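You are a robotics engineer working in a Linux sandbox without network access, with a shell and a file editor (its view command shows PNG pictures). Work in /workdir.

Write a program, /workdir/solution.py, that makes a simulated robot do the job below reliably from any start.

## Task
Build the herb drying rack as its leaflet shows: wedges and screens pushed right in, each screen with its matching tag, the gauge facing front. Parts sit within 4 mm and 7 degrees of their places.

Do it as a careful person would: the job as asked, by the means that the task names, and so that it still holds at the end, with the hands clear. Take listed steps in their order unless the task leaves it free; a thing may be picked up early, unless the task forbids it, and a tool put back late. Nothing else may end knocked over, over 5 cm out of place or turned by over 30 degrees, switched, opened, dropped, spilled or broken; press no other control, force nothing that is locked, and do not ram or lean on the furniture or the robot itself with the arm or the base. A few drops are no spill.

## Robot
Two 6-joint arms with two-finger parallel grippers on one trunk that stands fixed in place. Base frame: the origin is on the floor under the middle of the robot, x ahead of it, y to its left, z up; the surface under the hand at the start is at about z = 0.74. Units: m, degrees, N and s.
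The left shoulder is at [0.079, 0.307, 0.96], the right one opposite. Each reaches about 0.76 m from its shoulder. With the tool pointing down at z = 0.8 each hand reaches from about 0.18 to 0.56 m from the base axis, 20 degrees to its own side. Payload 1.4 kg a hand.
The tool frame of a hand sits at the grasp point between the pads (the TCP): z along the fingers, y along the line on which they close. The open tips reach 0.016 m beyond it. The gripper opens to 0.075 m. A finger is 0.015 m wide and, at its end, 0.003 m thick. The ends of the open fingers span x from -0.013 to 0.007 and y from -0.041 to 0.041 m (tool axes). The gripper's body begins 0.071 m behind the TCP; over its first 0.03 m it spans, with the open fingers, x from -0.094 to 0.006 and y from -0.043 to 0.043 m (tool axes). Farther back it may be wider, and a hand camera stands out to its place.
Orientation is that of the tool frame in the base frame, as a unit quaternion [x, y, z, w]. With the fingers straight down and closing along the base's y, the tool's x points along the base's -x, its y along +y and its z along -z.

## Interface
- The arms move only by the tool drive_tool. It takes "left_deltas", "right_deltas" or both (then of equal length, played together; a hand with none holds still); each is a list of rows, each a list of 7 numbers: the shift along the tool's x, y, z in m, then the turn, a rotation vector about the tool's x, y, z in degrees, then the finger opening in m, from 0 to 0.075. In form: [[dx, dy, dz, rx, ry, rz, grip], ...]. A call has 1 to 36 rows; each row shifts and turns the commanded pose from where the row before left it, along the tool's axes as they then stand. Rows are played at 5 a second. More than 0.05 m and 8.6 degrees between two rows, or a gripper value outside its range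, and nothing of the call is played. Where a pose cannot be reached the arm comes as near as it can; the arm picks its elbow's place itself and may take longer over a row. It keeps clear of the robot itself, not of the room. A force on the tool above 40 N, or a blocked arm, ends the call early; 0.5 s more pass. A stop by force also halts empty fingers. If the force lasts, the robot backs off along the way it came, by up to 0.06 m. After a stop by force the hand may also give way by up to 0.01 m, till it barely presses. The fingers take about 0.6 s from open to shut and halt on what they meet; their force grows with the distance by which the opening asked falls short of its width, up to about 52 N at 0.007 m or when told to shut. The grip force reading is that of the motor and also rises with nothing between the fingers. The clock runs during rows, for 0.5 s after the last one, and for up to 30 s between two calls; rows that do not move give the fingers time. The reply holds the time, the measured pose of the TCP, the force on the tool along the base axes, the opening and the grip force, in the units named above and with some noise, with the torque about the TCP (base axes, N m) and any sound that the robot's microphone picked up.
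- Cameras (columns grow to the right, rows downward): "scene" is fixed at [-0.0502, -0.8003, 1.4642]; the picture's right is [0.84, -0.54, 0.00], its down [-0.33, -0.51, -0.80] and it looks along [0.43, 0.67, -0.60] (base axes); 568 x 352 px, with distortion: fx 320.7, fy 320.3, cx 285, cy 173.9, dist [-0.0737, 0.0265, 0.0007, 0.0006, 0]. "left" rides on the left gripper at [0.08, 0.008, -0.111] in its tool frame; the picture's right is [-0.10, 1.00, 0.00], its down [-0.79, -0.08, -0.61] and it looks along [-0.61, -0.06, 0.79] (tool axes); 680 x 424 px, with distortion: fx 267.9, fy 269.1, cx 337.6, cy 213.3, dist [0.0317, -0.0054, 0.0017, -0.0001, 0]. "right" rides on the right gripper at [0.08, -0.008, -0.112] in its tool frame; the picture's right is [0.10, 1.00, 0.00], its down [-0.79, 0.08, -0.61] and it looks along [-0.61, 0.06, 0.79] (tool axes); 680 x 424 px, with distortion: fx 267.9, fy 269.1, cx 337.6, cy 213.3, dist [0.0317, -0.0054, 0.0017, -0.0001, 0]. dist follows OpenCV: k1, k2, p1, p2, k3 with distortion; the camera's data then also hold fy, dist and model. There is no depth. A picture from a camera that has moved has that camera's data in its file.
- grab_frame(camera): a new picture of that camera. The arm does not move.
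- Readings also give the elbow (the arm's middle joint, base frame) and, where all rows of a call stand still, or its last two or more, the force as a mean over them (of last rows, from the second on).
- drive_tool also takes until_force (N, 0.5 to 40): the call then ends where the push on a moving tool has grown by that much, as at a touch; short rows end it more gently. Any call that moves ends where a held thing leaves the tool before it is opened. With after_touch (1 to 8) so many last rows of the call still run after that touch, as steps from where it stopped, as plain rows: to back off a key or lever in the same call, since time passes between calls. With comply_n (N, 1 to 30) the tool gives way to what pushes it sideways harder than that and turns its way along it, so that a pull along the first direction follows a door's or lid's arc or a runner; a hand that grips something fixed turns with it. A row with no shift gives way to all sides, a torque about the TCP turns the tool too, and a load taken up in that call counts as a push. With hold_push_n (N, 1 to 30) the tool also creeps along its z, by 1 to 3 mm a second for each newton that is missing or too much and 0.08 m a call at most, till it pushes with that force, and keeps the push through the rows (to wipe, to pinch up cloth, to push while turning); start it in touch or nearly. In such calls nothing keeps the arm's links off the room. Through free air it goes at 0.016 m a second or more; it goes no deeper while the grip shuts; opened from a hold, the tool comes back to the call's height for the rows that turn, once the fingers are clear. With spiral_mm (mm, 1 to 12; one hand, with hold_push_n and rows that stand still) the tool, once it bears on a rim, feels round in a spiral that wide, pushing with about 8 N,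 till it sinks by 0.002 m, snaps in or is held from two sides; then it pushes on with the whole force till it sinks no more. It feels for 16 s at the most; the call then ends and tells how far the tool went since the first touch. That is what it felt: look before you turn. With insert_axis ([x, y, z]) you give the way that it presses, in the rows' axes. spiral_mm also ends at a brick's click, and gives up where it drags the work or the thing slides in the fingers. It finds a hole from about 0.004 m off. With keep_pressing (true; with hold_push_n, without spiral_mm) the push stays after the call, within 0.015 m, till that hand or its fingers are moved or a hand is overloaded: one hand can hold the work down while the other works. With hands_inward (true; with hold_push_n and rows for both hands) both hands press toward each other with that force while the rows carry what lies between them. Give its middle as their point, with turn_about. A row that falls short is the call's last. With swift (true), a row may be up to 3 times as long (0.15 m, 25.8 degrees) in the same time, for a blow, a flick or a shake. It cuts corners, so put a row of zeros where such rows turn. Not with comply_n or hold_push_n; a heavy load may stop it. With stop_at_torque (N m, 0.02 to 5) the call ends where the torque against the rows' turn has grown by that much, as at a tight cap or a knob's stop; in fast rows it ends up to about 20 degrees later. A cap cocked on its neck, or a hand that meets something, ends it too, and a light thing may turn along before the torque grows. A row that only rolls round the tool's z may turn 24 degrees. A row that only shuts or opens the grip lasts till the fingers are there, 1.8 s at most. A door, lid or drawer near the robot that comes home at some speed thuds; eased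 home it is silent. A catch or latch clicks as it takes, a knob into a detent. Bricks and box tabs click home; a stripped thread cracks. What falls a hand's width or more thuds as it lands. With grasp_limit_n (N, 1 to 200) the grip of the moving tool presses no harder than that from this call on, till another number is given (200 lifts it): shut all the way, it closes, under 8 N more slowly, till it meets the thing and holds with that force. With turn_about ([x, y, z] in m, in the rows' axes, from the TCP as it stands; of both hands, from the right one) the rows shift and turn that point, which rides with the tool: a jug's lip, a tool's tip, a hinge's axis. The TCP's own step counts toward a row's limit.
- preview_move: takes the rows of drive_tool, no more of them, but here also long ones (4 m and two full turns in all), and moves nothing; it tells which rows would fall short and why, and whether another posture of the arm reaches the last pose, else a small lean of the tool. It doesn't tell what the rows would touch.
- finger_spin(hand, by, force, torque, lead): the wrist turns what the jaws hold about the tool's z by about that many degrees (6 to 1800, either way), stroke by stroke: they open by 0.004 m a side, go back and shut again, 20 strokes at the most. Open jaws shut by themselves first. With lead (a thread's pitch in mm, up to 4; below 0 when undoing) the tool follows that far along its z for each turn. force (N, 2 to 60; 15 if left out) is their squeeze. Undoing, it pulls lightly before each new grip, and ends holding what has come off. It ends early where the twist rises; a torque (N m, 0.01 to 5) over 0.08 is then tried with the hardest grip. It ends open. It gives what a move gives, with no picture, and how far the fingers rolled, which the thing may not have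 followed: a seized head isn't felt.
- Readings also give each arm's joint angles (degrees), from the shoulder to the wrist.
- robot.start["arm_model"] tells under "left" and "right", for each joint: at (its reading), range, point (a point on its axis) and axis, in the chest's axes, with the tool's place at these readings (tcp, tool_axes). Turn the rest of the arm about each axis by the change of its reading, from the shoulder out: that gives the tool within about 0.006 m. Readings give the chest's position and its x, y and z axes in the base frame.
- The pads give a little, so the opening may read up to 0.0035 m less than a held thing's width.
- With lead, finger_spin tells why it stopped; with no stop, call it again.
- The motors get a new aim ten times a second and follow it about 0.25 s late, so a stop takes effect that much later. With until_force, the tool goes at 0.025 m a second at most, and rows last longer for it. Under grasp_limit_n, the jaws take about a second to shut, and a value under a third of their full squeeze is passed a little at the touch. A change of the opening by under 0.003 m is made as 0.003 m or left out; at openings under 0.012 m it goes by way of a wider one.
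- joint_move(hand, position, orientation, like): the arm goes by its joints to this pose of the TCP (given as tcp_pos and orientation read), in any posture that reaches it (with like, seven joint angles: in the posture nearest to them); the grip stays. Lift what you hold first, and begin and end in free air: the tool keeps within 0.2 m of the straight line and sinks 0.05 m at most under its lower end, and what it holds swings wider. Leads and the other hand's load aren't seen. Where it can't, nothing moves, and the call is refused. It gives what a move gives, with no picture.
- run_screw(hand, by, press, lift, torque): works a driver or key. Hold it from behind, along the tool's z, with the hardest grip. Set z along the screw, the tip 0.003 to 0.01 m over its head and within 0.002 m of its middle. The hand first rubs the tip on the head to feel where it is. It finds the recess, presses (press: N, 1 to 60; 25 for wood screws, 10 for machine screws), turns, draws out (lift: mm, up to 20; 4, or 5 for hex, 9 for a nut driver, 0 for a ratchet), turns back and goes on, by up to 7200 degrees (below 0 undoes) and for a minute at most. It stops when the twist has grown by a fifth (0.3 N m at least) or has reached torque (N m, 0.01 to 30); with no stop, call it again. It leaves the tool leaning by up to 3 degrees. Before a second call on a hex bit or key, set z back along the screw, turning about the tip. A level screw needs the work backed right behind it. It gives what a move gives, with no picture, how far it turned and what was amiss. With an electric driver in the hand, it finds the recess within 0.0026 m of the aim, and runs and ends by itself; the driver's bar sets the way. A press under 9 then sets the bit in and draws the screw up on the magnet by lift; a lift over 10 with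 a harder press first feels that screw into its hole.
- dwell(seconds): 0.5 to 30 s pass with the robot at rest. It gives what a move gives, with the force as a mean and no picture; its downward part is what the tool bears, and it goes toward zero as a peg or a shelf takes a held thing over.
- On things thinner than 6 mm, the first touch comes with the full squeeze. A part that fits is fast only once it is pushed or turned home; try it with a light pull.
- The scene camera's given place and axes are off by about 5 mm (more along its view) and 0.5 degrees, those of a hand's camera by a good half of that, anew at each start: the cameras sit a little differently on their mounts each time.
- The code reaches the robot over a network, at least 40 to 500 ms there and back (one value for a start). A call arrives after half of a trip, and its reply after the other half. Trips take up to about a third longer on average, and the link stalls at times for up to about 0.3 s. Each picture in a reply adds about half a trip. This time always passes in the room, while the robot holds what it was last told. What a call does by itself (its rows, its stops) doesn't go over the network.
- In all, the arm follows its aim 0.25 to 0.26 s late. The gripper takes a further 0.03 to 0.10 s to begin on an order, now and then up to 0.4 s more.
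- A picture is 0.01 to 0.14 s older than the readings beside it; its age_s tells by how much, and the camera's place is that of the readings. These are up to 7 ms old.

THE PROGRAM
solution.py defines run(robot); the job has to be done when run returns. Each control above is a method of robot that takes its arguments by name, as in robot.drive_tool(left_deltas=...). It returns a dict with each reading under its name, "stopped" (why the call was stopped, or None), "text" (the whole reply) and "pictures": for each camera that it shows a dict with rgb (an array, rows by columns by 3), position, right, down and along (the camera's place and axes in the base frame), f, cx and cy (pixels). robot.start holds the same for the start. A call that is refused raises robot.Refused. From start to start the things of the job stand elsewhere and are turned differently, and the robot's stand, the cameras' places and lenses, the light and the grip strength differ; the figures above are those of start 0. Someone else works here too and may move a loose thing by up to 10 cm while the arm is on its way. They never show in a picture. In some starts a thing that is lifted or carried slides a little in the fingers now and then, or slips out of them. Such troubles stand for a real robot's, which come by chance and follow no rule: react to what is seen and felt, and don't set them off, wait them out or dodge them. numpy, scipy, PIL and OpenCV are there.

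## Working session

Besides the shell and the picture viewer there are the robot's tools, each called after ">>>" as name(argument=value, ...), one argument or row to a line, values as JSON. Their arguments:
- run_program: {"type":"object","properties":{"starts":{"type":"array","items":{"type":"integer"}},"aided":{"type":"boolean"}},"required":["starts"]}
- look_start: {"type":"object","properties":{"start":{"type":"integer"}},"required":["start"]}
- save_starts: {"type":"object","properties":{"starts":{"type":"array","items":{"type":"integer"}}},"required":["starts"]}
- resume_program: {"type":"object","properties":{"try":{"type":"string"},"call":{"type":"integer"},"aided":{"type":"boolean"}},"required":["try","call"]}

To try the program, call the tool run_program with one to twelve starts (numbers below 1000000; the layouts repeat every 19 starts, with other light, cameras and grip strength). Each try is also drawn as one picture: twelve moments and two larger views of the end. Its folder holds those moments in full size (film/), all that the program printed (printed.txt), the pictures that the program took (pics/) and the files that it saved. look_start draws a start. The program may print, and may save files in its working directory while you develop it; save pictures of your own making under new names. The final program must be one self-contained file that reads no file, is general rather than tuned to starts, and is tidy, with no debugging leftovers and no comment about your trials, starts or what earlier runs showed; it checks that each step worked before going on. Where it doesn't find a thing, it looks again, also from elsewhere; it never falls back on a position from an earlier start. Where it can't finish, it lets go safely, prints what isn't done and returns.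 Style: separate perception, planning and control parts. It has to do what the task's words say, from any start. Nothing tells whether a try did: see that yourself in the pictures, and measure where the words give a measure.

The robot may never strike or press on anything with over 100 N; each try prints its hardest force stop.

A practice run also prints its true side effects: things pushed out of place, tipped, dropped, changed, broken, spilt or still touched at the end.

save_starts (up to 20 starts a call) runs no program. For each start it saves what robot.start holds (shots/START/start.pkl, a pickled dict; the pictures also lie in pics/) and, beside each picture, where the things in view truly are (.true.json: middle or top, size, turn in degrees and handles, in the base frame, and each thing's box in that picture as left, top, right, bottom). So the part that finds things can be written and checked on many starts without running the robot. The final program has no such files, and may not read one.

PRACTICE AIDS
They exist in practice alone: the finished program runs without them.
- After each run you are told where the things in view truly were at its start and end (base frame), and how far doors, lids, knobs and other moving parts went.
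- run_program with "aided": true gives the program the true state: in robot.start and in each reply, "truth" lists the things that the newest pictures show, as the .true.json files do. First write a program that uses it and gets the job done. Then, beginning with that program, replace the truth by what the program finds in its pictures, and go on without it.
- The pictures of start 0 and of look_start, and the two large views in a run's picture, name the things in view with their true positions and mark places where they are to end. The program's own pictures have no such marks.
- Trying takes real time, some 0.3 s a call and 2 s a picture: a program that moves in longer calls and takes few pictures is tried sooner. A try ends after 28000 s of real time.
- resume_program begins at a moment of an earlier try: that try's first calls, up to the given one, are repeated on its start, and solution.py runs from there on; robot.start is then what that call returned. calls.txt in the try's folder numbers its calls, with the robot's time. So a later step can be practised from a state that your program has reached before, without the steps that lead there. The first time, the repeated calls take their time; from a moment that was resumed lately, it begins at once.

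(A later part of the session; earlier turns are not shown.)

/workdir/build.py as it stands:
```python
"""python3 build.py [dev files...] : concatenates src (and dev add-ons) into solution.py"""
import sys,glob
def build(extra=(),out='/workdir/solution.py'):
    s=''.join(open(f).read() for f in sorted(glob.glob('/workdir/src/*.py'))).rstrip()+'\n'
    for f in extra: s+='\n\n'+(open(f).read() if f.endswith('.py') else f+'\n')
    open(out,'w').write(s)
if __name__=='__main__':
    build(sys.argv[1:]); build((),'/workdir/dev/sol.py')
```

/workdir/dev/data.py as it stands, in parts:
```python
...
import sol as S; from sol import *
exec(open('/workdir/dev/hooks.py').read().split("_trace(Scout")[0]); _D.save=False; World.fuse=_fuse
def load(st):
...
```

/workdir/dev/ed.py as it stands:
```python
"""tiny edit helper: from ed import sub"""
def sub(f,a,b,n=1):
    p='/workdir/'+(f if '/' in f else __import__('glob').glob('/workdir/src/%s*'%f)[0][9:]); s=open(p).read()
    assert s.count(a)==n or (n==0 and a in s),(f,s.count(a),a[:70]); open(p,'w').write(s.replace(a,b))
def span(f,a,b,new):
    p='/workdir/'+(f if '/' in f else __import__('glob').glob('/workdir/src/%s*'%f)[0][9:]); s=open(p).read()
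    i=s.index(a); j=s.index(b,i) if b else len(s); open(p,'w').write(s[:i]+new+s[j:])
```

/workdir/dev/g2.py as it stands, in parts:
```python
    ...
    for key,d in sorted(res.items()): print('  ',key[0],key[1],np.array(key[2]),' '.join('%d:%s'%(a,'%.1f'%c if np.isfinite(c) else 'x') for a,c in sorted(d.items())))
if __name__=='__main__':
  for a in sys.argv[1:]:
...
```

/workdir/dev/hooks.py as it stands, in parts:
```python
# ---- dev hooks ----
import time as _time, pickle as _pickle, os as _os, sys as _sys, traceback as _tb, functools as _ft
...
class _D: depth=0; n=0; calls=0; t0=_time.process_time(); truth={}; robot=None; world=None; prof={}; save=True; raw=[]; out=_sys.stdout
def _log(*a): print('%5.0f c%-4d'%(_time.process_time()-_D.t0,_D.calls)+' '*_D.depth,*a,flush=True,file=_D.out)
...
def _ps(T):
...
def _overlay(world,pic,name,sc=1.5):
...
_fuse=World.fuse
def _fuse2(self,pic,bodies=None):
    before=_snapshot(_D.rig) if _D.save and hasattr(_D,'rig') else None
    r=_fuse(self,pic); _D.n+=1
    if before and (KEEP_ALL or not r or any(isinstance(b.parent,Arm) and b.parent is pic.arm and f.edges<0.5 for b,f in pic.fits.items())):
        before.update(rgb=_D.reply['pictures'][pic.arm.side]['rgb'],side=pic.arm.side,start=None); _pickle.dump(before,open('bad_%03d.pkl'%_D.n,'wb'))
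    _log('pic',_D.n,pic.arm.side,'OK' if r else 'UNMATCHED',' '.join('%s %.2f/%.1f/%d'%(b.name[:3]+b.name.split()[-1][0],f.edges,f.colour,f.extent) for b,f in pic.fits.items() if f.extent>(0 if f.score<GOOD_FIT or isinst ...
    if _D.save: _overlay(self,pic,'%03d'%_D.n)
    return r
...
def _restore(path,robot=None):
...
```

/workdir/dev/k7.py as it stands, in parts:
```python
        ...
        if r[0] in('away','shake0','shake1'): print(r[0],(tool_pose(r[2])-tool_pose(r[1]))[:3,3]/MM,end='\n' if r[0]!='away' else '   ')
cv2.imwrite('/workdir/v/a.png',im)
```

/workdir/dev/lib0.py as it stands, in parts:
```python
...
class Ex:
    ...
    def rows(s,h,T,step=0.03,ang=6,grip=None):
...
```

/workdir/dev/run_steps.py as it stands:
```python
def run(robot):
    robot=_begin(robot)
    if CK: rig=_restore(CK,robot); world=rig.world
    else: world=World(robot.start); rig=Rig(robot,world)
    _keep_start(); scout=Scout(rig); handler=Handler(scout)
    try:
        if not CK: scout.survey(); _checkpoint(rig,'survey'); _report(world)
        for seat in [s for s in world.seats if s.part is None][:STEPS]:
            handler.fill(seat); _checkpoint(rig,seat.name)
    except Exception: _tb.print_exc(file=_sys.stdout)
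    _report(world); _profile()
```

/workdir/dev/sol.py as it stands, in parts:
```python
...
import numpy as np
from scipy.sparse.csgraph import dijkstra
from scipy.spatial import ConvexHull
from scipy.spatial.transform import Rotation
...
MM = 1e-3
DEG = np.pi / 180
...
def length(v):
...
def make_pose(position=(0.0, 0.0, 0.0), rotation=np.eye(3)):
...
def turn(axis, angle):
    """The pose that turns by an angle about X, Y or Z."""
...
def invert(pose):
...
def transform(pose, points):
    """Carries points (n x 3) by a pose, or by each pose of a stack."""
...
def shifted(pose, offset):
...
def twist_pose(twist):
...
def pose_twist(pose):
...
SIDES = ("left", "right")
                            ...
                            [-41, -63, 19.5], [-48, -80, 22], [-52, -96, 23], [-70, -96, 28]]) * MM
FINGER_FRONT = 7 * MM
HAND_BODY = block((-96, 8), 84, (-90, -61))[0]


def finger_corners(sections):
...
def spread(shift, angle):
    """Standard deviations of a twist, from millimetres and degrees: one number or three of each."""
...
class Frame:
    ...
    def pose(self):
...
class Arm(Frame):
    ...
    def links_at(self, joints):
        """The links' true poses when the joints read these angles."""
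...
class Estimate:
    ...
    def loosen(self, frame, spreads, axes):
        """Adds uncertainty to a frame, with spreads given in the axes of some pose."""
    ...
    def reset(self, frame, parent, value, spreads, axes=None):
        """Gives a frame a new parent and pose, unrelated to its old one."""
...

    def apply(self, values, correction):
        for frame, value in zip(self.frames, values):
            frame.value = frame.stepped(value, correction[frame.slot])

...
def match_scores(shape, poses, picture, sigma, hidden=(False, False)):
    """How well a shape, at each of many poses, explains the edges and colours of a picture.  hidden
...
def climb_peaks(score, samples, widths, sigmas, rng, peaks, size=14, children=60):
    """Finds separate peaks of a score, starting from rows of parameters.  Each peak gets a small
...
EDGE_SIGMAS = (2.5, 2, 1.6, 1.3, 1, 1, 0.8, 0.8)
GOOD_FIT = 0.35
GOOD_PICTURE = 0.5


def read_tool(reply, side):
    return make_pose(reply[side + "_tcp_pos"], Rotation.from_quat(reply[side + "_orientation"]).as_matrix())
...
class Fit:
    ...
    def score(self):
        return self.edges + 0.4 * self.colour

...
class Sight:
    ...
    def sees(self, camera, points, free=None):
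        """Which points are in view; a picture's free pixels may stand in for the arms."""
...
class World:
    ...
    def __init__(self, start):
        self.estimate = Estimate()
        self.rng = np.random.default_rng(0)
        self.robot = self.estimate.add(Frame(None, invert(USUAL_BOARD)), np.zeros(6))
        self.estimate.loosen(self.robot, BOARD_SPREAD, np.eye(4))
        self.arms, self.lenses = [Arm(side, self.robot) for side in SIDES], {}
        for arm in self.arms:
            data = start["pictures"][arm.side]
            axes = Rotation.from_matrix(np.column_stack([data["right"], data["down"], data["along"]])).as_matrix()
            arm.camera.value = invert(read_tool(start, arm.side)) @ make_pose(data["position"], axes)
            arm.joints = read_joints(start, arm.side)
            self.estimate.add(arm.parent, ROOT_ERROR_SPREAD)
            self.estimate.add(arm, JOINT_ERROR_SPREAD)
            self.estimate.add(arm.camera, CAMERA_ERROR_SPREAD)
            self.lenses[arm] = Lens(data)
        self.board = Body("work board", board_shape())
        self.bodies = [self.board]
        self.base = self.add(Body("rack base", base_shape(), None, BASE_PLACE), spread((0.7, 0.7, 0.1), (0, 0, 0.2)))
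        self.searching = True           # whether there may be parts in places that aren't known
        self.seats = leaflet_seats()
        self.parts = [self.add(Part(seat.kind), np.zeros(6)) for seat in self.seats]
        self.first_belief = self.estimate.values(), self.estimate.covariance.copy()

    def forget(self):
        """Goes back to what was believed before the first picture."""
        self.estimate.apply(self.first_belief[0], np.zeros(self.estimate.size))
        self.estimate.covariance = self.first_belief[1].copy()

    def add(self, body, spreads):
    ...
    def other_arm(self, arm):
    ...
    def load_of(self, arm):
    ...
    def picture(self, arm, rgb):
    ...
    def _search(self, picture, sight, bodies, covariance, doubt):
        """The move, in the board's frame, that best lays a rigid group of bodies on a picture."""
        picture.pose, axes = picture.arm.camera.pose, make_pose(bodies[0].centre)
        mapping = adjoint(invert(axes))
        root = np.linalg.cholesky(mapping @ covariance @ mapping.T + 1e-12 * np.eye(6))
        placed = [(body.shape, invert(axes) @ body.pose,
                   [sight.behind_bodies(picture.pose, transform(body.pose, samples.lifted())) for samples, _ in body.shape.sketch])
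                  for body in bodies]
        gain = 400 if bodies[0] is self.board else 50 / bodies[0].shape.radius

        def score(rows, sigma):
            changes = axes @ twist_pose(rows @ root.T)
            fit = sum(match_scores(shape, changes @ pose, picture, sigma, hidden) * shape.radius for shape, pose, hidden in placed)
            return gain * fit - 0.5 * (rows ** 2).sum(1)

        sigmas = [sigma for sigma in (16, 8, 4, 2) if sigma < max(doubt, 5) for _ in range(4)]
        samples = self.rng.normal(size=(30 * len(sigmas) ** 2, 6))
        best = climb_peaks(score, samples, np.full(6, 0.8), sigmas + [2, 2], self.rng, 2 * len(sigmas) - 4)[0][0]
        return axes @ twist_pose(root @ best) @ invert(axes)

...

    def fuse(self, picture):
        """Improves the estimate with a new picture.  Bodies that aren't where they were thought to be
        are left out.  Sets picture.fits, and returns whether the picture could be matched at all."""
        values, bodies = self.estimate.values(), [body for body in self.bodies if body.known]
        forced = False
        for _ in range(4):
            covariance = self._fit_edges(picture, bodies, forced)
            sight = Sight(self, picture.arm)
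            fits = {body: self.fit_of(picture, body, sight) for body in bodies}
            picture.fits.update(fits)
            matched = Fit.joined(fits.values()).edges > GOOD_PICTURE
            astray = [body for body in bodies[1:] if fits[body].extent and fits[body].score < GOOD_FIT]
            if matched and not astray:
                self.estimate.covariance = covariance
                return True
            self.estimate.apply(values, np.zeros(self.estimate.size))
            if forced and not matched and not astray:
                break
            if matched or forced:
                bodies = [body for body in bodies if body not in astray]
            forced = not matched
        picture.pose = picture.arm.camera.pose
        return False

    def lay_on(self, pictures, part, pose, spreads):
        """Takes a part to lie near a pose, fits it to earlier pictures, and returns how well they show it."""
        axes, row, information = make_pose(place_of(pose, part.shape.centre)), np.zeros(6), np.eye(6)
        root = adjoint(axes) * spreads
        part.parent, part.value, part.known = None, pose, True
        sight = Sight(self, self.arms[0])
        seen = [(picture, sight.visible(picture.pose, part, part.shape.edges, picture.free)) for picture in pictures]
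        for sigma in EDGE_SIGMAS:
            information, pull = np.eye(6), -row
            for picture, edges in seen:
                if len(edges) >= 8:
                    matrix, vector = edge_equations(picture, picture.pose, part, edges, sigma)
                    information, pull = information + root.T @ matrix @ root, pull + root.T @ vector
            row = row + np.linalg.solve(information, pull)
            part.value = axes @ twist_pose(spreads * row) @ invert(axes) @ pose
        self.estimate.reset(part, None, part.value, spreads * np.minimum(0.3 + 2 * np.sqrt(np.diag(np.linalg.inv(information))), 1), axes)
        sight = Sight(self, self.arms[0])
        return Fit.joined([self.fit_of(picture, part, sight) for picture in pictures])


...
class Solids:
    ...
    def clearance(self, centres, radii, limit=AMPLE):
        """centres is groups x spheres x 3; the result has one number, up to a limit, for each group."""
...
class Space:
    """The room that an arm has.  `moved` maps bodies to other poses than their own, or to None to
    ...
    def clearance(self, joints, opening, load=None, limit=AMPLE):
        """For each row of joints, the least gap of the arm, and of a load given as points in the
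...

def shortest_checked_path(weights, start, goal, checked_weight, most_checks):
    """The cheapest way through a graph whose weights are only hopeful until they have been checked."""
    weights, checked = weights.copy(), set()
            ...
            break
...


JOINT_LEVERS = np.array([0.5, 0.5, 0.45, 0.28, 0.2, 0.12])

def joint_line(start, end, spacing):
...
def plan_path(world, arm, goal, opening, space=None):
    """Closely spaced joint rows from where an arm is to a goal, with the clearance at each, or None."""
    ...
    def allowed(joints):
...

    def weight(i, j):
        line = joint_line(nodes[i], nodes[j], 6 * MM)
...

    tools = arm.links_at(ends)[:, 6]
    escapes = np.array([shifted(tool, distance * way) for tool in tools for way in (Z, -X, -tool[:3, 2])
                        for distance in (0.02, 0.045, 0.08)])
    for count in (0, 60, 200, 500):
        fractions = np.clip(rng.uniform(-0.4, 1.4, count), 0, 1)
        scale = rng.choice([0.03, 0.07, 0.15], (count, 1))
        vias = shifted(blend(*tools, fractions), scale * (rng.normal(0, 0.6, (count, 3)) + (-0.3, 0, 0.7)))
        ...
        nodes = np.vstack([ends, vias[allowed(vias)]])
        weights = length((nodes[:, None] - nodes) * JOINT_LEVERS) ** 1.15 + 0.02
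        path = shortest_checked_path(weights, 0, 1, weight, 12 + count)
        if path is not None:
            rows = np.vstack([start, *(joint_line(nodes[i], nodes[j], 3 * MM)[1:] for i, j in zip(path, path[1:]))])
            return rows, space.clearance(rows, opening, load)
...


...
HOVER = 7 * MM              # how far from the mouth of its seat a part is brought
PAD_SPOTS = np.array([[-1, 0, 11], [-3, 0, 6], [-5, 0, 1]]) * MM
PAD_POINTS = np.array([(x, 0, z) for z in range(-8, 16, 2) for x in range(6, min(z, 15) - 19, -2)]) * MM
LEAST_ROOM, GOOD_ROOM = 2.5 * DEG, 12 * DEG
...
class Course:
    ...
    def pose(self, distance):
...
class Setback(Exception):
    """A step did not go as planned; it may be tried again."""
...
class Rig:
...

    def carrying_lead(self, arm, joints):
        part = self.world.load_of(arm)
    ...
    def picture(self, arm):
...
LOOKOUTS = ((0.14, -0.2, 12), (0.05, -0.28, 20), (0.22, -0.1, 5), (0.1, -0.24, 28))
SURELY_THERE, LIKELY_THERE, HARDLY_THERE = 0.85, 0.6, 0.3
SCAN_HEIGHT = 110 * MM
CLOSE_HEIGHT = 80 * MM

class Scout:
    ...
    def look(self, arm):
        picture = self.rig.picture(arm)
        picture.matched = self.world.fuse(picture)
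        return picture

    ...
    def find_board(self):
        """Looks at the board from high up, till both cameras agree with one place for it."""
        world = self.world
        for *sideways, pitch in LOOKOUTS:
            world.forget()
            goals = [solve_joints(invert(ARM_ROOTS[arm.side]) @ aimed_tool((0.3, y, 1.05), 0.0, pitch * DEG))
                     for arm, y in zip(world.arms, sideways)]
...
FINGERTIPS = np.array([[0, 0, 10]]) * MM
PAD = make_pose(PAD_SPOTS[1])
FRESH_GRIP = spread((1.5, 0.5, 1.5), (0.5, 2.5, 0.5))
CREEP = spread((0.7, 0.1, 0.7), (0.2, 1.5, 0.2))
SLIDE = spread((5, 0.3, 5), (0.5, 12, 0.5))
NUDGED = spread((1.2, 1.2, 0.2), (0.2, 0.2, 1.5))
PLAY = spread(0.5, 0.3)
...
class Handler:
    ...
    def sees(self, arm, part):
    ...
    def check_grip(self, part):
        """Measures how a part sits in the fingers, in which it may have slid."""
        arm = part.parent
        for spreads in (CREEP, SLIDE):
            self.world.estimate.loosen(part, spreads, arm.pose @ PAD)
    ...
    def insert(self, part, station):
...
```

```bash
cd /workdir; ls runs/018_start0; head -5 dev/g1.py; cat > dev/rp.py <<'E'
"""replay a saved fuse: python3 rp.py RUN N [seeds]"""
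import sys; exec(open('/workdir/dev/sol.py').read().split('def run(robot)')[0].split('# ---- dev hooks ----')[0]); exec(open('/workdir/dev/hooks.py').read())
def load(run,n):
    rig=_restore('/workdir/runs/%s/bad_%03d.pkl'%(run,n)); w=rig.world; arm=w.arms[SIDES.index(_D.ck['side'])]
    return w,arm,w.picture(arm,_D.ck['rgb'])
if __name__=='__main__':
    _os.chdir('/workdir/v'); _D.save=False
    for seed in range(int(sys.argv[3]) if len(sys.argv)>3 else 1):
        w,arm,pic=load(sys.argv[1],int(sys.argv[2])); w.rng=np.random.default_rng(seed); p=w.load_of(arm)
        if seed==0: _overlay(w,pic,'prior')
        v=p and p.value; w.fuse(pic)
        if p: print(pose_twist(invert(PAD)@p.value@invert(v)@PAD)/(MM,MM,MM,DEG,DEG,DEG))
        if seed==0: _overlay(w,pic,'post')
    cv2.imwrite('a.png',np.hstack([cv2.imread('o_prior.jpg'),cv2.imread('o_post.jpg')]))
E
export OMP_NUM_THREADS=1 OPENBLAS_NUM_THREADS=1; python3 dev/rp.py 018_start0 32 4
```

```text
bad_031.pkl
bad_032.pkl
bad_033.pkl
calls.txt
film
film.png
log.txt
o_031.jpg
o_032.jpg
o_033.jpg
pics
printed.txt
solution.py
start.pkl
from lay import *
for i in map(int,sys.argv[2:]):
    w=layout(i,int(sys.argv[1])); print('==',i,BO[i])
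    for seat in w.seats:
        t0=time.time(); out=[]
    3 c97   pic 32 right OK topb -0.24/0.8/1038 chas 0.64/0.2/1007 gaug 0.83/0.6/567
[-0.  0.  0.  0.  0.  0.]
    5 c97   pic 32 right OK topb 0.06/0.8/1060 chas 0.60/0.1/957 gaug 0.85/0.6/570
[ 4.4 -0.2  2.   0.2  3.  -0. ]
    8 c97   pic 32 right OK topb -0.13/0.8/1064 chas 0.64/0.2/1007 gaug 0.83/0.6/570
[-0.  0.  0.  0.  0.  0.]
   10 c97   pic 32 right OK topb -0.01/0.8/1043 chas 0.64/0.2/1007 gaug 0.83/0.6/570
[-0.  0.  0.  0.  0.  0.]
```

View /workdir/v/a.png

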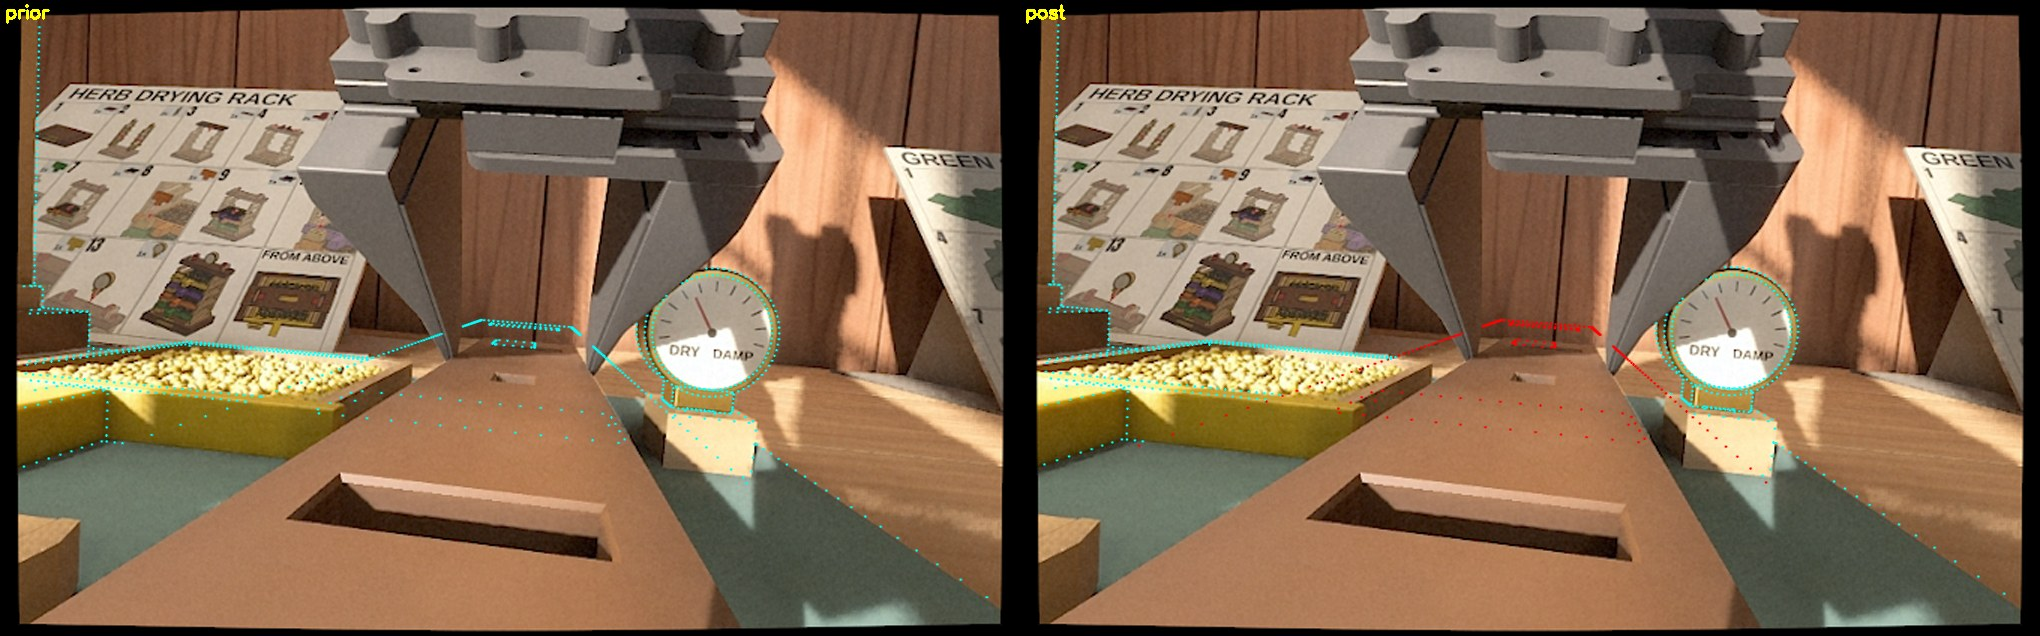

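```bash
cd /workdir; grep -v "truth c" runs/018_start0/log.txt | cut -c7-190 | head -14; tail -12 runs/018_start0/calls.txt | cut -c1-330
```

```text
c88   fill [top bar]
c88    plan top bar r48 c0.81 (68.9 -329.8 18.3|0.1 -50.2 0.0) > (73.0 18.6 223.0|90.7 -50.1 -0.8) short 0
c88    take top bar
c91     pic 31 right OK worb 0.65/0.7/562 sidf 1.12/0.6/959 topb 1.18/0.9/1070 nets 1.05/0.8/609 chas 0.63/0.3/1792
c94       settle err [ 0.3 -0.5  0.5] trim [-0.   0.3 -0.2 -0.1 -0.1 -0. ] f [-1.0, 0.5, 0.7] 
c95       width 47.4 force 52
c96       settle err [-0.  -0.2 -3.1] trim [-0.   0.3 -0.2 -0.1 -0.1 -0. ] f [2.9, -1.7, -1.8] 
c96     check_grip top bar
c97      pic 32 right OK topb -0.22/0.8/1044 chas 0.64/0.2/1012 gaug 0.82/0.6/567
c98      pic 33 right OK topb 0.06/0.8/1032 chas 0.61/0.1/971 gaug 0.88/0.6/567
c98      !! Setback the top bar isn't seen in the hand
c98   board (454.2 -121.7 752.2|-4.7 0.0 0.0)
c98     nettle tag        True (-115.2 334.0 5.0|0.4 -0.0 0.1) 
c98     calendula screen  True (82.5 204.9 0.2|0.2 -0.1 0.1) 
87 266.2 s drive_tool
88 266.4 s grab_frame
89 275.9 s drive_tool
90 282.1 s drive_tool
91 282.3 s grab_frame
92 287.2 s drive_tool
93 288.2 s drive_tool
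94 289.1 s drive_tool
95 290.7 s drive_tool
96 292.8 s drive_tool
97 293.1 s grab_frame
98 295.4 s grab_frame
```

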